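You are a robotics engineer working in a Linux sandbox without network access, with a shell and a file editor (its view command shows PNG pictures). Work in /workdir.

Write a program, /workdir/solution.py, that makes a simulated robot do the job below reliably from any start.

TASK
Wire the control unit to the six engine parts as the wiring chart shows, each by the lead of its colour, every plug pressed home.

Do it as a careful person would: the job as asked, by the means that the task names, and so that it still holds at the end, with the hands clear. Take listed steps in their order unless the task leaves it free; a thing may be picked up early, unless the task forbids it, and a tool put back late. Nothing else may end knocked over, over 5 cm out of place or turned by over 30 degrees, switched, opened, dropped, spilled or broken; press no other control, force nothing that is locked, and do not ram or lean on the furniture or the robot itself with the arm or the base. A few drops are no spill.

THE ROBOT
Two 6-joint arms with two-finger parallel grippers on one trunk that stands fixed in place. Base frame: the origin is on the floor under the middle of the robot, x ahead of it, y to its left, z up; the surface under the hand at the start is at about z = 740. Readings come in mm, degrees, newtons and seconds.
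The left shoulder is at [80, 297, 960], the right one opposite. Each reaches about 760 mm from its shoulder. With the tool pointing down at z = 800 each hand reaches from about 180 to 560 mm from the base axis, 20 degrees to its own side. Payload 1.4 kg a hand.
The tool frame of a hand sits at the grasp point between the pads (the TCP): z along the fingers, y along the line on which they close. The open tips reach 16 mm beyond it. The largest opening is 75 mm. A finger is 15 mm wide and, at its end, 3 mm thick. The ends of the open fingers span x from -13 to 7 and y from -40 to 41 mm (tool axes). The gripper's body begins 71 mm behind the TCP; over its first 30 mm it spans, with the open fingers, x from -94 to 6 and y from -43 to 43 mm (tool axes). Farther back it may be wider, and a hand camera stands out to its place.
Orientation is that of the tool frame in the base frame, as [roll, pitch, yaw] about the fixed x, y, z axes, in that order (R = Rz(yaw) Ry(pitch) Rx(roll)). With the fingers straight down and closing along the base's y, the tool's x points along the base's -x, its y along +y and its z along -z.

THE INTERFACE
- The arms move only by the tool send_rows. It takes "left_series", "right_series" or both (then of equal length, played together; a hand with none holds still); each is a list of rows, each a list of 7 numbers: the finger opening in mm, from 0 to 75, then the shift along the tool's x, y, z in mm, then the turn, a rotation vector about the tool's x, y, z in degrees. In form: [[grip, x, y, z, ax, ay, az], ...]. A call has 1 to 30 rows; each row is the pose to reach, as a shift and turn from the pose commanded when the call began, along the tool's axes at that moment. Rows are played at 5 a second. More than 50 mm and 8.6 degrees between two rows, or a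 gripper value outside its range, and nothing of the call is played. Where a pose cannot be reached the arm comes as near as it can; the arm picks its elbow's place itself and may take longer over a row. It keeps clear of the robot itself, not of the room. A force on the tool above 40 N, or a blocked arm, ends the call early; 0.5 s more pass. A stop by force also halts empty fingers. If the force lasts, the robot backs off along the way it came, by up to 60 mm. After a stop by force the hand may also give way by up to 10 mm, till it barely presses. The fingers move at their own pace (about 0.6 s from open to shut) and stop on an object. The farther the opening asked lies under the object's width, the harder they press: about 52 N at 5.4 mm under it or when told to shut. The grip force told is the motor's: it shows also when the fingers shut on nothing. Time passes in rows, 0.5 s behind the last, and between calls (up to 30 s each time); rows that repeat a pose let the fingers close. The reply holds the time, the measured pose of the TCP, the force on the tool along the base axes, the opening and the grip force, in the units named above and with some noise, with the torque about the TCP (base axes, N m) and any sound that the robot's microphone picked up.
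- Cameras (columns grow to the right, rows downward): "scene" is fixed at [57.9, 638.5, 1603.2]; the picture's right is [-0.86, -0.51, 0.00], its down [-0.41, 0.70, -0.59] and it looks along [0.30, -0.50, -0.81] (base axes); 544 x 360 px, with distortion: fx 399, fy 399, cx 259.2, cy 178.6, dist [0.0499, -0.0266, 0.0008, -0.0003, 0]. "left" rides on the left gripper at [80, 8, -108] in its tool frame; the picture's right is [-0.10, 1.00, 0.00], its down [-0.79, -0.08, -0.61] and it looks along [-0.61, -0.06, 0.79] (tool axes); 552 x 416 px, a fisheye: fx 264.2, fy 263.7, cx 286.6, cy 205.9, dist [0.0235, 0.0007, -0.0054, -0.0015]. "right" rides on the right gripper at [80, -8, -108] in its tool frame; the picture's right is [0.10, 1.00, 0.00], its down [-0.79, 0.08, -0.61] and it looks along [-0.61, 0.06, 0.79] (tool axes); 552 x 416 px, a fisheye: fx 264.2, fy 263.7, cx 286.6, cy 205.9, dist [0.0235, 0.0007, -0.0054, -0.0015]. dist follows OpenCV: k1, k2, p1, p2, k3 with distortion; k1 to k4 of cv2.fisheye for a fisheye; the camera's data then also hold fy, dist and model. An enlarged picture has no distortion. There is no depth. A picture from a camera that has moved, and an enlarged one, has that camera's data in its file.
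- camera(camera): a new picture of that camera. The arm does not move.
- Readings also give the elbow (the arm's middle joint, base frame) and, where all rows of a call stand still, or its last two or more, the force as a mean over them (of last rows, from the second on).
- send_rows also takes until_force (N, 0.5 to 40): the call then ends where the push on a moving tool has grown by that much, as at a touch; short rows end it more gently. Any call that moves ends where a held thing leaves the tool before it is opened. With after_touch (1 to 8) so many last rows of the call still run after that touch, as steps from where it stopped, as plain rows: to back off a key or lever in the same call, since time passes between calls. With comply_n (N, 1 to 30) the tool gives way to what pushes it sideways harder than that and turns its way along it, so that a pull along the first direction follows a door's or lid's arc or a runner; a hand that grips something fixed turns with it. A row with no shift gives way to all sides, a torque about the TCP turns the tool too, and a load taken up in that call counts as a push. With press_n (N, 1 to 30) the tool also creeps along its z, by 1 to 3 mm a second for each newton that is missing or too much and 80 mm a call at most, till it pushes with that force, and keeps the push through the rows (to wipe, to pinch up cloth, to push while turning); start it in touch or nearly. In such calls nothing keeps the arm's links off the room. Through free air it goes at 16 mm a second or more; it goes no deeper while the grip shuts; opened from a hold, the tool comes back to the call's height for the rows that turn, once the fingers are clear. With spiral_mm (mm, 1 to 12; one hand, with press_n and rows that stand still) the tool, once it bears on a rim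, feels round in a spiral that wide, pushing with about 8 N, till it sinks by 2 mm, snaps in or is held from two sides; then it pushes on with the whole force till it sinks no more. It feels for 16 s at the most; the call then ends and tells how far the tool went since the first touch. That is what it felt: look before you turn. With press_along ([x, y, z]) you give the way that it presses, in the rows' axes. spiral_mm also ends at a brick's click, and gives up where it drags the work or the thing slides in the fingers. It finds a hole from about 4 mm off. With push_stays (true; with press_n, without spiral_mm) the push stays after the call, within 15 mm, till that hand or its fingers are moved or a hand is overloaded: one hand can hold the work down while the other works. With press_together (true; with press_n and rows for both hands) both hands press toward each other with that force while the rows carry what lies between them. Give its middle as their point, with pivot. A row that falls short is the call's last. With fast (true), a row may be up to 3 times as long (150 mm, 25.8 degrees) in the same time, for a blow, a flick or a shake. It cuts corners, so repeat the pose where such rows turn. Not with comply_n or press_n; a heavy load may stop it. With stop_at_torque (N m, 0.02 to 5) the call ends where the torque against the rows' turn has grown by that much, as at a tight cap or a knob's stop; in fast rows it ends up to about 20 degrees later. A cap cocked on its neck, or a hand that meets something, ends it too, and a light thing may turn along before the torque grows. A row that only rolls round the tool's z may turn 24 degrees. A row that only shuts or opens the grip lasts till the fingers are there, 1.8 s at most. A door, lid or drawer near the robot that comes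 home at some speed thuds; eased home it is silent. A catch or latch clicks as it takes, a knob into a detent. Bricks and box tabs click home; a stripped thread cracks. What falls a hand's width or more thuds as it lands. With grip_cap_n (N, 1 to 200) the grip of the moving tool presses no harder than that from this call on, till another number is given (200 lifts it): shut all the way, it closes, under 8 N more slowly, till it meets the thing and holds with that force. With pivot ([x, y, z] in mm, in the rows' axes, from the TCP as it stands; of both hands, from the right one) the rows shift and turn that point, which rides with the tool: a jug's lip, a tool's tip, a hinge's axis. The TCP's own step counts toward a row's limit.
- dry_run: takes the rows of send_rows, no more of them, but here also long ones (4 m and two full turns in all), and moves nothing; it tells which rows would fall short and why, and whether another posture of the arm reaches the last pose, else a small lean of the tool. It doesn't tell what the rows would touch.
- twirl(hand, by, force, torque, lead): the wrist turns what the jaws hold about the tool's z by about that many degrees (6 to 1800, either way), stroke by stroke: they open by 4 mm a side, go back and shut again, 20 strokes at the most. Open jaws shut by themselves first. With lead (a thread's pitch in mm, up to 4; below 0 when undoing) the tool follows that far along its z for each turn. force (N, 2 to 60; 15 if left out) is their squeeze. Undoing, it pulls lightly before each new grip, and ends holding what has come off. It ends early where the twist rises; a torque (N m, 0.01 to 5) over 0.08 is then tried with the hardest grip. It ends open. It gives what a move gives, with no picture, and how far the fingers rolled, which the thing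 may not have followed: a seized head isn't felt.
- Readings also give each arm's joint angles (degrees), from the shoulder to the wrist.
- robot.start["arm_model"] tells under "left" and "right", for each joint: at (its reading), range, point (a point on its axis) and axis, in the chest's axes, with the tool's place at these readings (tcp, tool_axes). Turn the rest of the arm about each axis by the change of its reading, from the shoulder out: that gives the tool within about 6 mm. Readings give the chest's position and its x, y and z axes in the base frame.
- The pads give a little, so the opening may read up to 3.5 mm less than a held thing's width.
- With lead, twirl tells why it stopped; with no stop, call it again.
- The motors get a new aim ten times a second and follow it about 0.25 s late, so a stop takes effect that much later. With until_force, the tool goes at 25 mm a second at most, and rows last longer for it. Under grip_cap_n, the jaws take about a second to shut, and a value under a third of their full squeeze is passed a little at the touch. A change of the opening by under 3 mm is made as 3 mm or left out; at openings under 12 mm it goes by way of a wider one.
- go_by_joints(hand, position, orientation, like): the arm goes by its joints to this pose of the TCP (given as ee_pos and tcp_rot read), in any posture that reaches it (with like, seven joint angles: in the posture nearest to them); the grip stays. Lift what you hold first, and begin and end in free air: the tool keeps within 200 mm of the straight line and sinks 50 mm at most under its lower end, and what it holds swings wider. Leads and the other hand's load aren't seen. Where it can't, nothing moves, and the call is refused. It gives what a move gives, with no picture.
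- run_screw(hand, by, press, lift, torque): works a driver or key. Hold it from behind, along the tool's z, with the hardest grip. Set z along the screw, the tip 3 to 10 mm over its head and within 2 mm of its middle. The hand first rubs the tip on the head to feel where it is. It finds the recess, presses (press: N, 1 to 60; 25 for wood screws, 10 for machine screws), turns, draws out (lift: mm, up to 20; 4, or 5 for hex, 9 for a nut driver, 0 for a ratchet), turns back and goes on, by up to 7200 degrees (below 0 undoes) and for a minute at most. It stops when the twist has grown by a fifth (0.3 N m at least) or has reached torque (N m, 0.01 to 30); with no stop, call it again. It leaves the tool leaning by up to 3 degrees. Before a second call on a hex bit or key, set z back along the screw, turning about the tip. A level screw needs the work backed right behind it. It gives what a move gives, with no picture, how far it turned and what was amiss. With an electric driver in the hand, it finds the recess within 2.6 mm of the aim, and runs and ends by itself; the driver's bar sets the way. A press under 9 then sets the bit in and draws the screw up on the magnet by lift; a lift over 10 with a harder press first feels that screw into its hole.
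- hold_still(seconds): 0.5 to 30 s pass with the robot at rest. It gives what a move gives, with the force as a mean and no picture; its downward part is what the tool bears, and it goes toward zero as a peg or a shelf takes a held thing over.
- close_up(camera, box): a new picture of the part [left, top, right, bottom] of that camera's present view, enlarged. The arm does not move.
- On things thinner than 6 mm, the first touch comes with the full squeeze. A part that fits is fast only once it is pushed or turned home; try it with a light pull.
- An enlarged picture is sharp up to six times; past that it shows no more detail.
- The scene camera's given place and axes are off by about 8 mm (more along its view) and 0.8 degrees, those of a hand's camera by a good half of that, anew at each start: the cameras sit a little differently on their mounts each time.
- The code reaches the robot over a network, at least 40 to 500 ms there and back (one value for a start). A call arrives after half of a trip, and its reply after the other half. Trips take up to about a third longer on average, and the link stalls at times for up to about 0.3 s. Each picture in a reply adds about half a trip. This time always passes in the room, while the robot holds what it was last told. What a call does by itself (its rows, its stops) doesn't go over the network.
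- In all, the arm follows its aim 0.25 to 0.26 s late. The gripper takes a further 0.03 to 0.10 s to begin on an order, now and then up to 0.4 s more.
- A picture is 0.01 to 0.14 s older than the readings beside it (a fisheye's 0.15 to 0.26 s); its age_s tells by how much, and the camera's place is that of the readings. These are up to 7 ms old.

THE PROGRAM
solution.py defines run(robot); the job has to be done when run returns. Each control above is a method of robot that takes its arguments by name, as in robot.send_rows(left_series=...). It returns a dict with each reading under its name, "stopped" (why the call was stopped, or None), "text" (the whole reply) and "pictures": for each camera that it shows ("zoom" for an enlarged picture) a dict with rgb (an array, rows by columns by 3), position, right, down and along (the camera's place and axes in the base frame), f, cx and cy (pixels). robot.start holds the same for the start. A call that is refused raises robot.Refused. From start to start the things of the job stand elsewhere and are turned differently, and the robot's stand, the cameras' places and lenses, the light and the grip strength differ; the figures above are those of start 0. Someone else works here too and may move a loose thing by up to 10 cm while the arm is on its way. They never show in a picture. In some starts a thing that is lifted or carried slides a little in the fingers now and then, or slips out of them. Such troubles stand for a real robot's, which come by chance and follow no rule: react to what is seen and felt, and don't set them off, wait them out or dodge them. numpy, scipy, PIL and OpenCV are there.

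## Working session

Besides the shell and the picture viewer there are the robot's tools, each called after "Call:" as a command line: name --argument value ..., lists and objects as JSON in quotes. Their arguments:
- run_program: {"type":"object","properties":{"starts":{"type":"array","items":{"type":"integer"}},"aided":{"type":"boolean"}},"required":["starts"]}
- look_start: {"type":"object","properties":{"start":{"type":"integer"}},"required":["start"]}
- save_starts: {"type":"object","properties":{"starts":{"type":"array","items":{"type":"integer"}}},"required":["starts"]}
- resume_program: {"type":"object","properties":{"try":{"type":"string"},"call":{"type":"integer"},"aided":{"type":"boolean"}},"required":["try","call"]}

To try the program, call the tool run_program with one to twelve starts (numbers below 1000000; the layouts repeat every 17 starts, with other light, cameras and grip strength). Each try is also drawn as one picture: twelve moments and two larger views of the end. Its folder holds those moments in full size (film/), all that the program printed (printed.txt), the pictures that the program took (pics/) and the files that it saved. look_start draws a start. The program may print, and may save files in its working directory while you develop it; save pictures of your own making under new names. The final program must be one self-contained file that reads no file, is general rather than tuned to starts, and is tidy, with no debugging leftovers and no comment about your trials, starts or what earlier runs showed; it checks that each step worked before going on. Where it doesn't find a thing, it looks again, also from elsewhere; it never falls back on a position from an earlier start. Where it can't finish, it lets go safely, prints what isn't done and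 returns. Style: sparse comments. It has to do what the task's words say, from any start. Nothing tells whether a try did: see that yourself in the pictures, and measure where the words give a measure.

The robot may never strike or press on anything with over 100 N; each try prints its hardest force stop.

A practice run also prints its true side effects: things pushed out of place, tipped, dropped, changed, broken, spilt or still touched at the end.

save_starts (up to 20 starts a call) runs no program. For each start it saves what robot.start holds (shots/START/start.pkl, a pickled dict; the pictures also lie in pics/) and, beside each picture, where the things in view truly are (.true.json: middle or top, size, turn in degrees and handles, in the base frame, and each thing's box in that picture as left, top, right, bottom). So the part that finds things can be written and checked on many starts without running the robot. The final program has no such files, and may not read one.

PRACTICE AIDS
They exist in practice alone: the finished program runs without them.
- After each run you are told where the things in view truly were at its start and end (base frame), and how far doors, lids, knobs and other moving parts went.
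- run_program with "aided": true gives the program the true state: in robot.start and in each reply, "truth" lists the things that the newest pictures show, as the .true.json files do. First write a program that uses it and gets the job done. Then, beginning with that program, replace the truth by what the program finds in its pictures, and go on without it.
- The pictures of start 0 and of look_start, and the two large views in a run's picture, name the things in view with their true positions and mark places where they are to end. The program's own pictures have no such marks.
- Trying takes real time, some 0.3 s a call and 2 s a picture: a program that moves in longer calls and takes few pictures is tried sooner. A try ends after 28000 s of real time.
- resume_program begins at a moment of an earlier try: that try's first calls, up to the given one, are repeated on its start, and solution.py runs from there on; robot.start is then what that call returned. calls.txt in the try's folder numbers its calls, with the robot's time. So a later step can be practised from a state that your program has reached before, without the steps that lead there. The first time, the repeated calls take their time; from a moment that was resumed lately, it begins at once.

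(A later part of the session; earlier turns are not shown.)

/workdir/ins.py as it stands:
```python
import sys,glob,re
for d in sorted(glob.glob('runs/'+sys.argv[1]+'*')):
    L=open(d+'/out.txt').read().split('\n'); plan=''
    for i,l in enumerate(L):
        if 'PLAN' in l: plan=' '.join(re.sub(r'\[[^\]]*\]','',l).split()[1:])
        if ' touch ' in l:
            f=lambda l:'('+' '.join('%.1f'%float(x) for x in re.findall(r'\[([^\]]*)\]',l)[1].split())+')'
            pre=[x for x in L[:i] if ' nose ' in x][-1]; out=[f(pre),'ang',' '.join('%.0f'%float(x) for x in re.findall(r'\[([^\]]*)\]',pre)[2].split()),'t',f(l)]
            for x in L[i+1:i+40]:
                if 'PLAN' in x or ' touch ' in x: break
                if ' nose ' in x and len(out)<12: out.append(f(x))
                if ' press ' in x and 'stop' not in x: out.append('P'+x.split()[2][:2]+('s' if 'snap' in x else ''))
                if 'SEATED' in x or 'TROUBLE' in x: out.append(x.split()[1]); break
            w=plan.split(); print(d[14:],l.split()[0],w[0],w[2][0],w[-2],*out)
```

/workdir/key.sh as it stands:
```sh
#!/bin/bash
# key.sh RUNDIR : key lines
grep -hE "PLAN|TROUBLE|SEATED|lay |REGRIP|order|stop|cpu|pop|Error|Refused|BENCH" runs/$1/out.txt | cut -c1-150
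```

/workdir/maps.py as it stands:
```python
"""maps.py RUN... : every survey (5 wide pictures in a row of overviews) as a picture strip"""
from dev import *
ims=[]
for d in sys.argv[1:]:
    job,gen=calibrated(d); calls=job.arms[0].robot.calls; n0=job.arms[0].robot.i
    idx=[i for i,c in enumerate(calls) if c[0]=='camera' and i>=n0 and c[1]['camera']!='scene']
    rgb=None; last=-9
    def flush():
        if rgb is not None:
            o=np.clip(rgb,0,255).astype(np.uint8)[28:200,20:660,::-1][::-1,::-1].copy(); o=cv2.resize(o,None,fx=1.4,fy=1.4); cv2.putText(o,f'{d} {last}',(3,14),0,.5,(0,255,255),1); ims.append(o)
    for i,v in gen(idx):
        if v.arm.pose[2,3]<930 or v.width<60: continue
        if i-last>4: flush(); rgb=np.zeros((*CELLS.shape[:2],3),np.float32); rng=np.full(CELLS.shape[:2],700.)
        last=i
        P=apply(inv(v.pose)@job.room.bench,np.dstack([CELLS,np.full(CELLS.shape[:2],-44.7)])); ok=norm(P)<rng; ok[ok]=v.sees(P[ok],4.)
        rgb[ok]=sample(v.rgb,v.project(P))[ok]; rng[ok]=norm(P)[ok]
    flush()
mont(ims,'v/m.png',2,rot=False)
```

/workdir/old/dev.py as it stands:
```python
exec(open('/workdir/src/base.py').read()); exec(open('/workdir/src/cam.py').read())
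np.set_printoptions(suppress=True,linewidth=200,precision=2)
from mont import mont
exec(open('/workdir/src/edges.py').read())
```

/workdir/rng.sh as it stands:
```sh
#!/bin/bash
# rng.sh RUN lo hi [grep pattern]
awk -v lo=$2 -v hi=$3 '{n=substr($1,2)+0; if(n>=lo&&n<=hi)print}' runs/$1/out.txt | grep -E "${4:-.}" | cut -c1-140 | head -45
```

```bash
cd /workdir && ./key.sh 023_start2 | tail -n +20; echo; ./key.sh 023_start5 | head -50
```

```text
[442] SEATED 4
[458] PLAN green [-108.4   -88.03] -53.83 left (31 False 0) OXYGEN 0.97
[489] SEATED OXYGEN
[500] PLAN stage yellow yellow right [-105.09 -390.86] ([-250. -275.] 50.0 225.0 0.04 2.71)
[524] PLAN yellow [-108.68 -179.13] 55.93 right (31 False 0) CRANK 3.33
[558] SEATED CRANK
[561] PLAN yellow [-176.17 -124.8 ] 55.59 left (23 False 0) 3 2.91
[595] SEATED 3
[606] PLAN stage orange orange left [-250.77  123.93] ([-220.   25.] -70.0 325.0 6.3 2.85)
[634] PLAN orange [-224.28 -112.11] -92.94 left (31 False 0) 5 5.01
[667] SEATED 5
[682] PLAN stage orange orange right [-92.   -55.74] ([-130. -260.] -50.0 75.0 0.75 1.2)
[703] PLAN orange [ -85.75 -340.57] -59.19 right (31 False -10) THROTTLE 1.77
[716] lay [ -85. -345.] -16.74
[727] PLAN orange [-102.12 -357.6 ] -72.24 right (31 False 0) THROTTLE 0.18
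[740] lay [ -85. -345.] -16.74
[752] PLAN orange [ -98.61 -356.07] -72.02 right (31 False 0) THROTTLE 0.17
[765] lay [ -85. -345.] -16.74
[777] PLAN orange [ -99.57 -354.61] -71.83 right (31 False 0) THROTTLE 0.17
[788] lay [ -85. -345.] -16.74
[800] PLAN orange [-100.26 -352.15] -66.65 right (31 False 0) THROTTLE 0.17
[813] lay [ -85. -345.] -16.74
[825] PLAN orange [-102.05 -357.49] -72.31 right (31 False 0) THROTTLE 0.17
[837] lay [ -85. -345.] -16.74
[849] PLAN orange [-101.69 -353.69] -64.5 right (31 False 0) None 12.0
[861] lay [ -85. -345.] -16.74
[873] PLAN orange [-100.93 -355.48] -72.14 right (31 False 0) THROTTLE 0.17
[883] lay [ -85. -345.] -16.74
[895] PLAN orange [ -98.5 -356.1] -72.84 right (31 False 0) THROTTLE 0.17
[908] lay [ -85. -345.] -16.74
[920] PLAN orange [ -95.11 -353.22] -65.47 right (31 False 0) THROTTLE 0.17
[933] lay [ -85. -345.] -16.74
[945] PLAN orange [ -98.6  -357.21] -71.65 right (31 False 0) THROTTLE 0.17
[958] lay [ -85. -345.] -16.74
[970] PLAN orange [-100.07 -354.64] -65.93 right (31 False 0) THROTTLE 0.17
[980] lay [ -85. -345.] -16.74
[992] PLAN orange [ -97.19 -357.95] -70.45 right (31 False 0) THROTTLE 0.16
[1002] lay [ -85. -345.] -16.74
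[1014] PLAN orange [ -97.59 -352.96] -70.31 right (31 False 0) THROTTLE 0.17
[1027] lay [ -85. -345.] -16.74
[1039] PLAN orange [-102.7  -360.28] -73.7 right (31 False 0) THROTTLE 0.18
[1049] lay [ -85. -345.] -16.74
[1061] PLAN orange [ -97.18 -356.02] -71.21 right (31 False 0) THROTTLE 0.17
[1073] lay [ -85. -345.] -16.74
[1085] PLAN orange [ -96.84 -358.49] -72.46 right (31 False 0) THROTTLE 0.16
[1098] lay [ -85. -345.] -16.74
[1110] PLAN orange [ -99.36 -359.79] -73.87 right (31 False 0) THROTTLE 0.17
[1121] lay [ -85. -345.] -16.74
[1133] PLAN orange [ -99.09 -356.71] -70.05 right (31 False -10) THROTTLE 1.75
[1146] lay [ -85. -345.] -16.74
[1158] PLAN orange [ -95.46 -355.96] -70.32 right (31 False 0) THROTTLE 0.16
[1171] lay [ -85. -345.] -16.74
[1183] PLAN orange [ -97.19 -354.08] -70.18 right (31 False 0) THROTTLE 0.17
[1196] lay [ -85. -345.] -16.74
[1208] PLAN orange [ -99.89 -352.71] -64.14 right (31 False 0) None 12.0
[1221] lay [ -85. -345.] -16.74
[1233] PLAN orange [ -97.94 -354.56] -61.89 right (31 False 0) None 12.0
[1246] lay [ -85. -345.] -16.74
[1258] PLAN orange [ -97.09 -357.16] -71.31 right (31 False 0) THROTTLE 0.16
[1271] lay [ -85. -345.] -16.74
[1283] PLAN orange [ -95.8 -355.1] -64.95 right (31 False 0) None 12.0
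[1293] lay [ -85. -345.] -16.74
[1305] PLAN orange [-100.28 -356.31] -68.43 right (31 False 0) THROTTLE 0.17
[1315] lay [ -85. -345.] -16.74
[1327] PLAN orange [ -98.34 -358.26] -71.49 right (31 False 0) THROTTLE 0.17
[1340] lay [ -85. -345.] -16.74
[1352] PLAN orange [ -96.52 -352.45] -62.42 right (31 False 0) THROTTLE 0.17
[1365] lay [ -85. -345.] -16.74
[1377] PLAN orange [ -97.47 -356.64] -71.79 right (31 False 0) THROTTLE 0.17
[1390] lay [ -85. -345.] -16.74
[1402] PLAN orange [ -97.12 -354.9 ] -70.59 right (31 False -10) THROTTLE 1.61
[1415] lay [ -85. -345.] -16.74
[1427] PLAN orange [ -98.47 -355.93] -71.38 right (31 False 0) THROTTLE 0.17
[1440] lay [ -85. -345.] -16.74
[1452] PLAN orange [ -98.51 -357.16] -72.73 right (31 False 0) THROTTLE 0.17
[1464] lay [ -85. -345.] -16.74
[1476] PLAN orange [ -96.9  -352.06] -66.7 right (31 False 0) THROTTLE 0.17
[1489] lay [ -85. -345.] -16.74
[1501] PLAN orange [ -98.93 -355.68] -70.28 right (31 False -10) THROTTLE 1.74
[1512] lay [ -85. -345.] -16.74
[1524] PLAN orange [ -98.89 -359.19] -71.71 right (31 False 0) THROTTLE 0.17
[1537] lay [ -85. -345.] -16.74
[1549] PLAN orange [-100.62 -356.92] -71.04 right (31 False 0) THROTTLE 0.17
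[1562] lay [ -85. -345.] -16.74
[1574] PLAN orange [-100.55 -356.42] -71.06 right (31 False 0) THROTTLE 0.17
[1587] lay [ -85. -345.] -16.74
[1599] PLAN orange [ -95.4  -353.75] -66.57 right (31 False 0) None 12.0
[1612] lay [ -85. -345.] -16.74
[1624] PLAN orange [ -98.36 -354.24] -65.8 right (31 False 0) THROTTLE 0.16
[1637] lay [ -85. -345.] -16.74
[1649] PLAN orange [ -97.42 -354.45] -71.06 right (31 False -10) THROTTLE 1.59
[1662] lay [ -85. -345.] -16.74
[1674] PLAN orange [ -96.99 -353.43] -61.59 right (31 False 0) THROTTLE 0.17
[1687] lay [ -85. -345.] -16.74
[1698] cpu 181.87

[26] BENCH [488.56  32.46 787.  ]
[37] PLAN park white left [-33.42 327.89] ([-250.  565.] -40.0 225.0 1.14 2.2)
[68] PLAN stage red red right [ -48.82 -206.97] ([-220.  -80.] 60.0 225.0 0.5 4.59)
[93] PLAN red [-120.9   132.25] 72.59 left (31 False 0) PEDAL 1.2
[131] SEATED PEDAL
[145] PLAN stage red red left [-119.51  147.73] ([-160.  100.] 30.0 90.0 0.0 3.25)
[168] PLAN red [-88.72 223.81] -19.7 left (31 False 0) 2 2.44
[202] SEATED 2
[213] PLAN stage blue blue right [-184.07 -449.65] ([-235.  -95.] 60.0 225.0 0.0 6.74)
[238] PLAN blue [-117.08   36.16] 57.07 left (31 False 0) 1 -0.3
[289] SEATED 1
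[292] PLAN blue [-75.29  42.59] -57.29 left (31 False 0) AIR 0.92
[367] TROUBLE the blue plug does not go into socket AIR
[367] lay [-100.  285.] 27.38
[377] PLAN blue [-99.46 269.14] 50.82 left (31 False 0) AIR 1.51
[390] lay [-100.  285.] 27.38
[402] PLAN blue [-105.71  269.95] 55.76 left (31 False 10) None 13.83
[415] lay [-100.  285.] 27.38
[426] PLAN blue [-110.07  276.27] 61.35 left (31 False 0) AIR 1.46
[439] lay [-100.  285.] 27.38
[451] PLAN blue [-109.89  275.99] 61.21 left (31 False 0) AIR 0.54
[464] lay [-100.  285.] 27.38
[476] PLAN blue [-109.76  275.07] 60.67 left (31 False 0) AIR 0.54
[489] lay [-100.  285.] 27.38
[501] PLAN blue [-102.53  272.55] 54.4 left (31 False 0) AIR 1.47
[514] lay [-100.  285.] 27.38
[525] PLAN blue [-109.57  275.92] 60.14 left (31 False 0) AIR 0.54
[538] lay [-100.  285.] 27.38
[550] PLAN blue [-105.68  274.38] 55.26 left (31 False 0) AIR 1.46
[563] lay [-100.  285.] 27.38
[575] PLAN blue [-108.48  273.32] 51.46 left (31 False 0) AIR 0.53
[588] lay [-100.  285.] 27.38
[600] PLAN blue [-104.42  273.46] 52.97 left (31 False 0) AIR 1.47
[613] lay [-100.  285.] 27.38
[625] PLAN blue [-108.86  276.5 ] 60.75 left (31 False 0) AIR 1.52
[638] lay [-100.  285.] 27.38
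[650] PLAN blue [-108.31  278.26] 60.65 left (31 False 0) AIR 1.51
[663] lay [-100.  285.] 27.38
[675] PLAN blue [-107.49  275.47] 54.44 left (31 False 0) AIR 1.48
[688] lay [-100.  285.] 27.38
[700] PLAN blue [-107.38  275.53] 54.66 left (31 False 0) AIR 1.51
[713] lay [-100.  285.] 27.38
[725] PLAN blue [-108.84  277.3 ] 60.16 left (31 False 0) AIR 1.53
[738] lay [-100.  285.] 27.38
[750] PLAN blue [-109.92  276.36] 57.55 left (31 False 10) None 14.06
[760] lay [-100.  285.] 27.38
[771] PLAN blue [-114.91  276.65] 55.38 left (31 False 0) AIR 0.55
[784] lay [-100.  285.] 27.38
[796] PLAN blue [-106.71  276.87] 59.22 left (31 False 0) AIR 1.46
[809] lay [-100.  300.] 29.69
```

```bash
cd /workdir && python3 ins.py 023
```

```text
0 [210] red l PEDAL (-3.9 0.7 0.1) ang -1 -1 0 t (1.9 -0.5 -0.4) P5 (5.0 -0.3 0.1) P22s SEATED
0 [249] red l 2 (-3.9 0.0 0.8) ang -0 -1 0 t (1.7 1.3 -0.7) P5 (5.0 0.6 0.0) P22s SEATED
0 [317] blue l 1 (-3.8 -0.2 0.7) ang -0 -0 1 t (0.6 -0.3 -0.6) P5 (4.7 -0.2 0.2) P22s SEATED
0 [352] blue l AIR (-4.4 0.9 -0.2) ang -1 -0 0 t (1.8 0.6 -1.2) P5 (4.9 -0.5 0.2) P22s SEATED
0 [453] green l 4 (-3.6 0.8 -0.5) ang 0 -1 1 t (1.5 0.2 -0.8) P5 (4.7 0.5 0.2) P22s SEATED
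0 [490] green l OXYGEN (-4.8 1.6 -0.5) ang -1 -0 0 t (1.1 0.0 -2.1) P5 (4.4 0.3 0.3) P22s SEATED
0 [557] yellow r CRANK (-2.6 0.0 0.6) ang 1 -1 -0 t (1.3 0.2 -0.6) P5 (7.2 -0.4 -0.3) P22s SEATED
0 [592] yellow l 3 (-3.4 -0.7 -0.1) ang -0 -1 0 t (1.5 0.1 -0.9) P5 (5.2 0.7 -0.1) P22s SEATED
0 [697] orange r THROTTLE (-1.9 0.2 0.0) ang -0 -1 1 t (0.8 0.0 -1.0) P5 (5.7 0.5 2.3) P3 (-34.5 6.2 -0.2) (-23.4 3.9 -0.4) (-12.4 1.0 -0.6) (-3.3 0.1 0.9)
0 [713] orange r THROTTLE (-3.3 0.1 0.9) ang 0 0 -0 t (1.1 -0.2 0.1) P5 (4.9 -0.3 1.8) P3 (-33.5 5.5 -0.6) (-23.3 3.9 0.1) (-10.2 1.3 0.2) (-3.7 0.6 0.8)
0 [729] orange r THROTTLE (-3.7 0.6 0.8) ang -0 0 0 t (0.8 0.7 -0.2) P5 (5.6 -0.3 1.6) P3 (-35.1 5.8 -0.3) (-22.1 3.8 0.3) (-12.4 1.8 -0.7) (-3.5 1.2 -0.2)
0 [745] orange r THROTTLE (-3.5 1.2 -0.2) ang -0 0 -0 t (2.5 -0.4 -1.0) P5 (6.6 -1.1 -0.3) P22s SEATED
0 [781] orange r 5 (-4.0 1.1 0.5) ang -0 -0 1 t (1.6 0.6 -1.1) P5 (7.7 0.6 -0.7) P22s SEATED
0 [853] white l 6 (-3.9 1.5 -1.5) ang -1 0 -0 t (0.7 1.9 -1.0) P5 (2.8 2.4 0.6) P3 (-31.7 0.5 2.7) (-23.4 -0.1 -1.2) (-14.9 -1.1 -1.7) (-5.8 0.1 -2.4)
0 [869] white l 6 (-5.8 0.1 -2.4) ang 0 1 -0 t (3.3 0.2 0.0) P5 (5.0 0.2 0.1) P22s SEATED
0 [905] white l COIL (-3.8 0.1 0.6) ang 0 -0 0 t (1.3 0.3 -0.9) P5 (5.5 0.3 0.3) P22 (5.5 -0.1 0.1) P28 (11.3 -0.1 -0.1) P34s SEATED
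1 [158] red l PEDAL (-3.5 1.0 -0.7) ang -0 -1 0 t (2.0 0.2 0.2) P5 (6.4 -0.8 0.1) P22s SEATED
1 [197] red l 2 (-3.5 0.1 -0.5) ang 1 -1 0 t (1.0 -0.7 -1.4) P5 (5.5 -0.2 0.2) P22s SEATED
1 [270] blue l 1 (-3.6 0.0 0.0) ang -1 0 0 t (1.0 -0.1 -1.3) P5 (3.9 -0.1 0.4) P22s SEATED
1 [313] blue l AIR (-4.2 0.8 -0.4) ang 0 -1 0 t (0.8 0.3 -1.2) P5 (5.1 -0.6 -0.7) P22s SEATED
1 [380] green l 4 (-4.7 0.3 -0.6) ang 0 -0 0 t (2.3 0.2 0.4) P5 (5.1 -0.0 0.1) P22s SEATED
1 [417] green l OXYGEN (-2.9 1.1 -0.5) ang -0 -1 0 t (0.3 0.3 0.6) P5 (5.3 1.5 0.3) P22 (9.4 0.5 0.1) P28s SEATED
1 [488] yellow r CRANK (-2.6 -0.6 0.1) ang -1 -1 -0 t (2.7 1.1 -1.1) P5 (5.5 0.1 -0.3) P22s SEATED
1 [523] yellow l 3 (-4.0 0.5 -0.3) ang -0 -1 -0 t (1.4 0.2 -0.8) P5 (7.9 -0.5 -0.8) P22s SEATED
1 [595] orange l 5 (-2.2 -1.1 -0.4) ang -1 -0 -0 t (1.2 0.6 -0.1) P5 (5.7 -0.0 0.1) P22s SEATED
1 [632] orange r THROTTLE (-2.8 0.7 0.7) ang -0 -1 0 t (2.0 -0.3 0.8) P5 (4.0 -0.5 -0.4) P22s SEATED
1 [703] white r COIL (-4.0 0.1 -0.2) ang -0 0 0 t (2.2 0.3 0.0) P5 (5.2 0.9 0.1) P22s SEATED
1 [741] white r 6 (-4.8 -0.1 0.3) ang -0 -0 0 t (2.6 0.8 0.4) P5 (5.3 0.4 -0.1) P22s SEATED
2 [128] red l 2 (-2.5 -0.4 0.3) ang 0 0 1 t (1.0 -0.1 -1.2) P5 (4.8 -0.2 0.0) P22s SEATED
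2 [164] red l PEDAL (-4.7 0.6 -0.4) ang 0 -1 0 t (1.5 0.5 -0.2) P5 (5.4 -1.4 -0.0) P22s SEATED
2 [277] blue l AIR (-3.7 0.5 -1.1) ang -0 -0 0 t (1.7 0.6 0.0) P5 (5.4 -0.6 -0.1) P22s SEATED
2 [364] blue l 1 (-3.7 -1.6 -0.7) ang 0 -1 0 t (1.7 -0.1 0.5) P5 (4.3 -0.1 0.2) P22s SEATED
2 [437] green l 4 (-2.8 -0.8 -0.2) ang -1 -1 0 t (1.1 -0.2 -0.1) P5 (4.5 0.1 0.2) P22s SEATED
2 [484] green l OXYGEN (-3.4 1.5 0.5) ang -1 -0 0 t (1.6 -0.0 -0.3) P5 (5.4 -0.3 -0.1) P22s SEATED
2 [553] yellow r CRANK (-4.3 0.6 -1.0) ang 1 -1 0 t (1.8 0.3 -0.4) P5 (5.2 -1.8 -0.3) P22s SEATED
2 [590] yellow l 3 (-5.1 -0.6 0.2) ang -0 -0 -0 t (2.5 -0.2 -0.4) P5 (5.8 -0.2 -0.7) P22s SEATED
2 [662] orange l 5 (-4.4 0.4 -0.5) ang -0 0 -0 t (2.5 -0.1 0.0) P5 (6.5 0.1 -0.4) P22s SEATED
5 [126] red l PEDAL (-5.5 0.1 -0.4) ang 0 -1 -1 t (2.0 0.4 -0.6) P5 (7.2 -1.1 -0.1) P22s SEATED
5 [197] red l 2 (-3.5 -0.8 0.1) ang -0 -1 0 t (1.4 -0.6 -0.7) P5 (5.9 0.1 -0.3) P22s SEATED
5 [268] blue l 1 (1.1 -1.4 2.0) ang -0 -1 1 t (1.7 0.4 1.9) P5 (4.0 -0.4 2.1) P3 (-37.7 2.8 -1.5) (-22.3 -0.9 -1.4) (-10.3 -1.3 -0.7) (-3.5 -0.2 -0.1)
5 [284] blue l 1 (-3.5 -0.2 -0.1) ang -1 -0 0 t (1.7 -0.1 -0.1) P5 (5.9 -0.3 -0.2) P22s SEATED
5 [321] blue l AIR (-4.6 -0.9 -1.6) ang -1 -1 0 t (1.6 -0.9 0.6) P5 (4.6 -0.2 2.7) P3 (-34.6 -12.8 -0.8) (-22.8 -8.5 -0.1) (-11.6 -4.1 -1.1) (-4.8 -2.5 -1.7)
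5 [361] blue l AIR (-3.8 -1.7 -0.7) ang -1 0 0 t (0.8 -0.3 -0.1) P5 (4.5 0.0 2.0) P3 TROUBLE
```

```bash
cd /workdir && ./rng.sh 023_start2 700 760; echo; ./rng.sh 023_start5 290 345 "held|down|grip|PLAN|nose"; echo; ./rng.sh 023_start5 367 440 "held|down|grip|PLAN|nose"
```

```text
[703] inspect orange 0.41 0.6 [ 400.1  -197.57  749.7 ] [-59.19   0.68  26.04]
[703] best 1.77 THROTTLE
[703] PLAN orange [ -85.75 -340.57] -59.19 right (31 False -10) THROTTLE 1.77
[705] inspect orange 0.42 0.91 [ 400.29 -200.43  749.58] [-59.05  -0.69  89.96]
[708] inspect orange 0.59 0.75 [ 399.49 -200.    748.39] [-58.37  -1.01  88.82]
[713] down 0.0 0 0.0 [-0.14  1.59 -0.7 ] [0.1 0.  6. ]
[714] grip 13.1
[716] held 0.5 0.83 0.83 [ 1.13  1.55 -0.58  0.13 -0.09 -0.59] 13.1
[716] lay [ -85. -345.] -16.74
[727] inspect orange 0.45 0.75 [ 383.79 -214.64  751.35] [-72.24  -3.12 -18.47]
[727] best 0.18 THROTTLE
[727] PLAN orange [-102.12 -357.6 ] -72.24 right (31 False 0) THROTTLE 0.18
[729] inspect orange 0.52 0.79 [ 382.31 -217.5   749.95] [-69.47  -0.41  88.81]
[732] inspect orange 0.65 0.84 [ 384.99 -218.2   748.44] [-69.76  -1.09 -89.47]
[737] down 0.0 0 0.0 [-0.17  1.68 -0.37] [-0.8  2.4  8.3]
[738] grip 13.1
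[740] held 0.56 0.92 0.92 [ 0.73 -0.5  -0.85  0.3  -0.22 -0.24] 13.0
[740] lay [ -85. -345.] -16.74
[752] inspect orange 0.44 0.75 [ 387.29 -213.1   751.23] [-72.02  -2.55 -17.87]
[752] best 0.17 THROTTLE
[752] PLAN orange [ -98.61 -356.07] -72.02 right (31 False 0) THROTTLE 0.17
[754] inspect orange 0.51 0.81 [ 386.61 -215.96  749.78] [-69.58  -0.47  88.79]
[757] inspect orange 0.63 0.87 [ 389.48 -216.42  748.42] [-69.73  -1.18 -89.1 ]

[292] PLAN blue [-75.29  42.59] -57.29 left (31 False 0) AIR 0.92
[302] down 0.0 0 0.0 [0.05 0.15 1.96] [-4.3  3.8 10. ]
[303] grip 19.0
[305] held 0.61 0.98 0.98 [ 2.19 -0.05 -0.1   0.03 -0.56 -0.41] 19.0
[311] held 0.58 0.96 0.96 [ 0.08 -0.04 -0.03 -0.09  0.02 -0.25] 19.0
[311] nose [-66.69 -23.49   2.27] [-0.2   0.27 -0.09] [ 0.1 -0.4  2. ]
[314] held 0.6 1.0 1.0 [ 0.45 -0.03 -0.24 -0.02 -0.1   0.  ] 19.0
[314] nose [-33.23 -14.01  -1.44] [-0.45 -0.65 -0.19] [-2.1 -0.4  0.2]
[316] held 0.6 0.78 0.78 [-0.37  0.06  0.29  0.07 -0.58  0.25] 19.0
[316] nose [-22.3   -9.43   0.81] [-0.55 -1.24  0.02] [-3.4  0.3  0.3]
[318] held 0.63 0.86 0.86 [ 0.05  0.01  0.03 -0.05 -0.25 -0.03] 19.0
[318] nose [-11.43  -4.36  -0.78] [-0.68 -1.4  -0.01] [-2.5 -1.7  0.2]
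[320] held 0.64 0.82 0.82 [ 0.27 -0.02 -0.12  0.03 -0.11  0.04] 19.0
[320] nose [-4.59 -0.91 -1.57] [-0.6  -1.42  0.09] [-3.  -0.1  0. ]
[323] held 0.66 0.81 0.81 [-0.26 -0.    0.1  -0.09  0.09  0.02] 19.0
[323] nose [ 4.61 -0.21  2.72] [-0.64 -2.12  0.05] [-7.6 -0.1  0.4]
[330] held 0.63 0.98 0.98 [ 0.14 -0.06 -0.24 -0.    0.85 -0.08] 19.0
[330] nose [-34.59 -12.84  -0.81] [-0.47  1.03 -0.09] [-2.2 -0.3 -0.6]
[332] held 0.62 0.82 0.82 [-0.13  0.04  0.15  0.13 -0.59  0.27] 19.0
[332] nose [-22.79  -8.52  -0.08] [-0.33  0.44  0.23] [-3.   0.1  0.8]
[334] held 0.65 0.82 0.82 [-0.26  0.03  0.19 -0.16 -0.08 -0.1 ] 19.0
[334] nose [-11.61  -4.08  -1.09] [-0.37  0.25  0.23] [-2.8 -0.3  0.6]
[336] held 0.67 0.8 0.8 [ 0.21 -0.02 -0.08  0.03 -0.23 -0.01] 19.0
[336] nose [-4.81 -2.52 -1.72] [-0.36  0.12  0.23] [-3.3 -0.4  0.3]
[342] held 0.64 0.98 0.98 [ 0.23 -0.03 -0.31  0.02  0.84  0.04] 19.0
[342] nose [-33.89 -13.61  -0.36] [-0.16  0.78  0.26] [-2.2  0.2  0.3]
[344] held 0.61 0.81 0.81 [-0.19  0.03  0.2   0.06 -0.57  0.15] 19.0
[344] nose [-23.89  -7.46   0.02] [-0.2   0.29  0.31] [-2.3 -0.7  1. ]

[377] PLAN blue [-99.46 269.14] 50.82 left (31 False 0) AIR 1.51
[387] down 0.0 0 0.0 [0.98 2.49 2.98] [-1.6 -5.2 13.7]
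[388] grip 12.9
[390] held 0.34 0.85 0.85 [ 0.4   0.4   0.09  0.24  0.19 -2.61] 12.9
[402] PLAN blue [-105.71  269.95] 55.76 left (31 False 10) None 13.83
[412] down 0.0 0 0.0 [1.1  1.47 2.18] [-2.1 -4.  10.6]
[413] grip 13.3
[415] held 0.43 0.88 0.88 [-1.56  2.57  0.11  0.62  0.57 -2.52] 12.9
[426] PLAN blue [-110.07  276.27] 61.35 left (31 False 0) AIR 1.46
[436] down 0.0 0 0.0 [ 0.14  1.81 -0.58] [-5.1 -1.7 14.3]
[437] grip 13.3
[439] held 0.36 0.87 0.87 [-0.06  0.25 -0.04  0.47 -0.07 -1.95] 13.3
```

```bash
cd /workdir && cat pics.py; ls runs/023_start2/film runs/023_start2/pics | head -20; grep -n "" runs/023_start2/calls.txt | sed -n '660,730p' | grep -E "camera|close" | cut -c1-90
```

```text
"""pics.py RUN cols scale calls... : montage of the last picture at or before each call number (w123 = wide only)"""
from dev import *
d,start,calls=load(sys.argv[1]); ims=[]
for a in sys.argv[4:]:
    kinds=('camera',) if a[0]=='w' else ('camera','close_up'); n=int(a.lstrip('w'))
    i=max(i for i in range(min(n,len(calls))) if calls[i][0] in kinds)
    k,p=picture(d,i,calls); im=p['rgb'][...,::-1]
    if k!='scene': im=im[::-1,::-1]
    s=float(sys.argv[3])*416/im.shape[0]; im=cv2.resize(im,None,fx=s,fy=s,interpolation=cv2.INTER_AREA if s<1 else cv2.INTER_CUBIC)
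    cv2.putText(im,f'{i+1} {calls[i][1]["camera"][0]}',(3,14),0,.5,(0,255,255),2); ims.append(im)
mont(ims,'v/m.png',int(sys.argv[2]),rot=False)
runs/023_start2/film:
00_0s.png
01_89s.png
02_148s.png
03_293s.png
04_564s.png
05_864s.png
06_1070s.png
07_1464s.png
08_1997s.png
09_2586s.png
10_2869s.png
11_3212s.png

runs/023_start2/pics:
000_left.json
000_left.png
000_right.json
000_right.png
000_scene.json
661:661 1273.6 s close_up
664:664 1277.7 s close_up
670:670 1294.8 s camera
671:671 1295.7 s close_up
673:673 1300.1 s camera
675:675 1303.9 s camera
678:678 1312.5 s camera
680:680 1316.7 s camera
682:682 1320.1 s camera
685:685 1330.8 s camera
702:702 1366.8 s camera
703:703 1367.5 s close_up
705:705 1372.5 s close_up
708:708 1381.0 s close_up
716:716 1392.4 s close_up
726:726 1411.7 s camera
727:727 1412.5 s close_up
729:729 1417.9 s close_up
```

```bash
cd /workdir && python3 maps.py 023_start2 >/dev/null 2>&1; python3 -c "
import cv2; im=cv2.imread('v/m.png'); print(im.shape)"
```

```text
(7230, 1792, 3)
```

```bash
cd /workdir && python3 pics.py 023_start2 3 1 w671 671 w703 703 w727 729 && cp v/m.png v/a.png && python3 pics.py 023_start5 3 1 w292 292 w362 w377 377 382
```

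```text
(no output)
```

View /workdir/v/a.png

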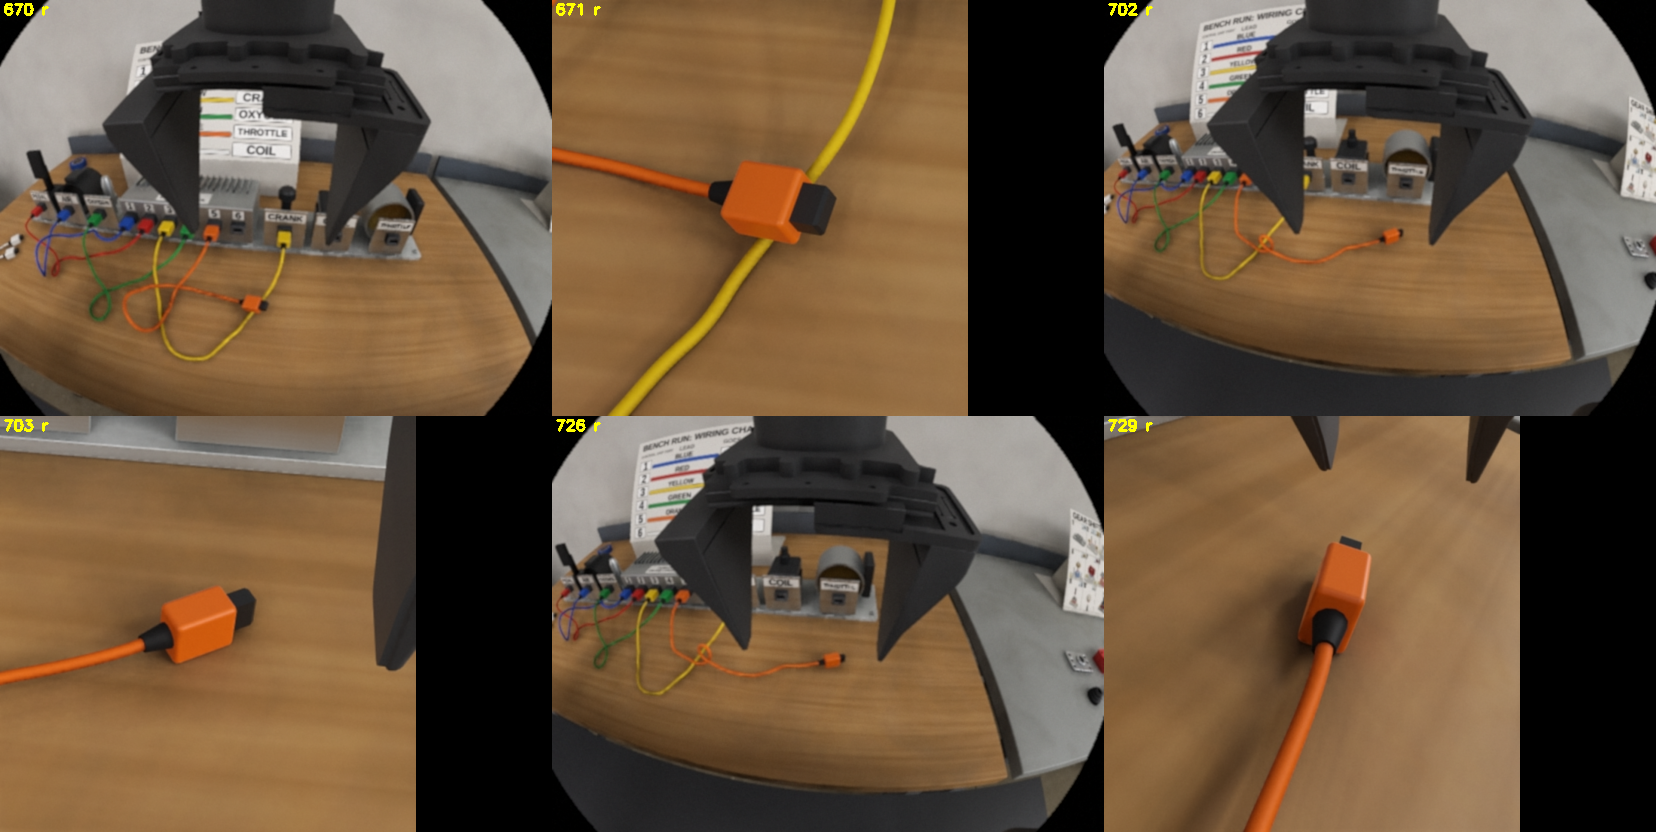

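View /workdir/v/m.png

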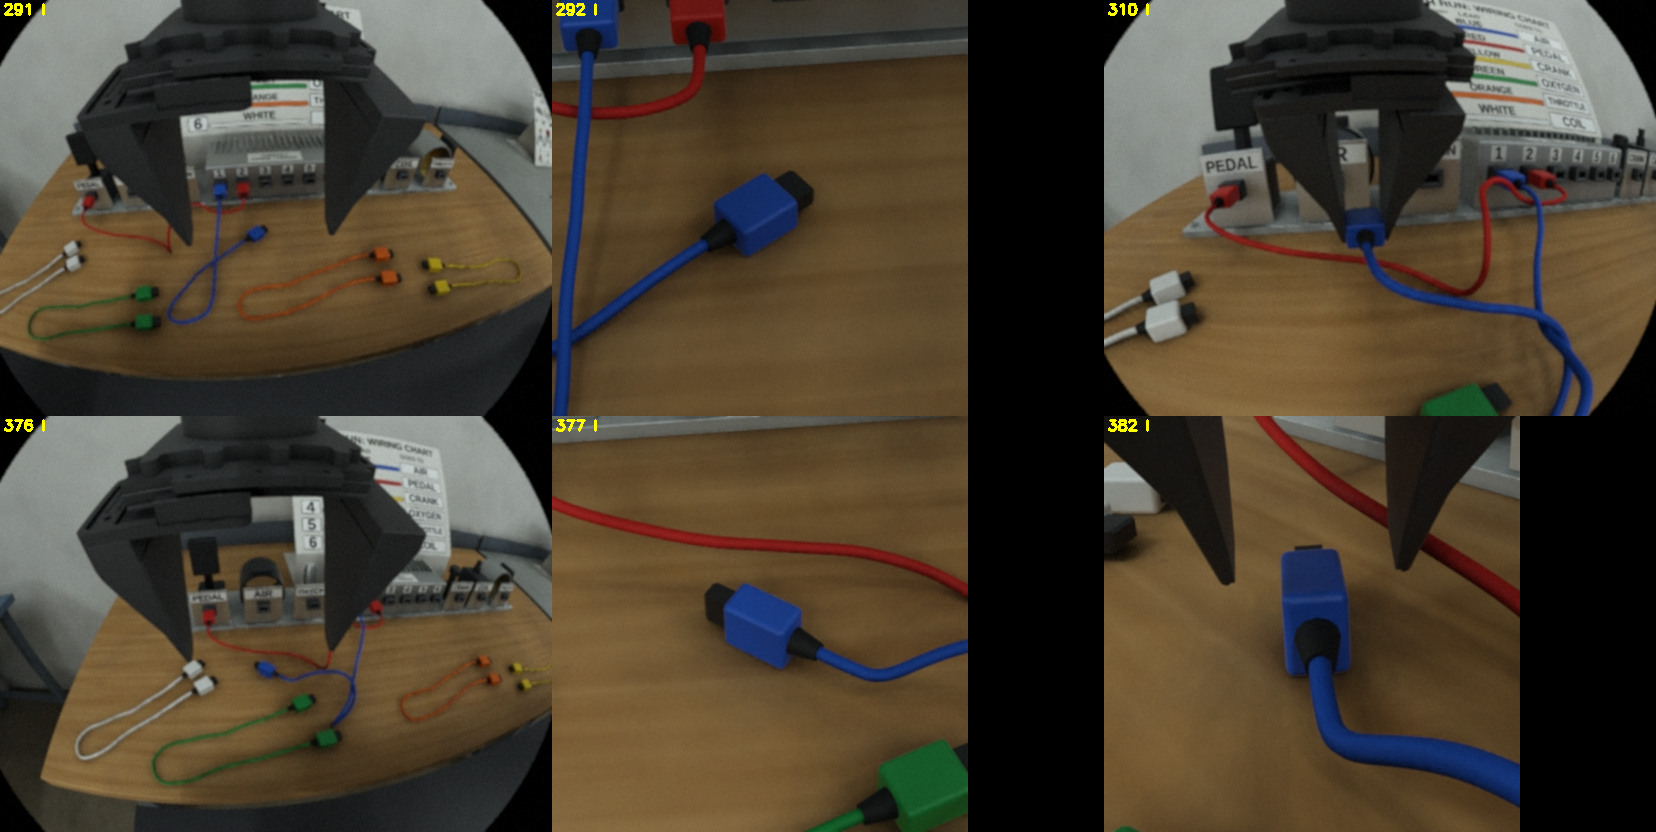

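```bash
cd /workdir && ./rng.sh 023_start5 213 262 "inspect|PLAN|down|grip|pinch|lag" && python3 pics.py 023_start5 3 .8 w238 237 238 241 w258 w292
```

```text
[213] PLAN stage blue blue right [-184.07 -449.65] ([-235.  -95.] 60.0 225.0 0.0 6.74)
[220] pinch 3.4 [ 0.37 -0.54  2.1 ]
[237] inspect blue 0.66 0.73 [325.21  79.51 747.03] [61.42  1.88  0.26]
[238] inspect blue 0.61 0.88 [370.5   68.73 746.33] [57.07  1.28  1.91]
[238] PLAN blue [-117.08   36.16] 57.07 left (31 False 0) 1 -0.3
[240] inspect blue 0.65 0.71 [368.8   72.69 748.03] [56.48  1.63  1.34]
[243] inspect blue 0.61 0.88 [368.84  71.5  749.74] [56.85  2.19 -0.12]
[248] down 0.0 0 0.0 [ 0.04 -0.98  1.53] [ 0.1 -2.6  7. ]
[249] grip 19.0
```

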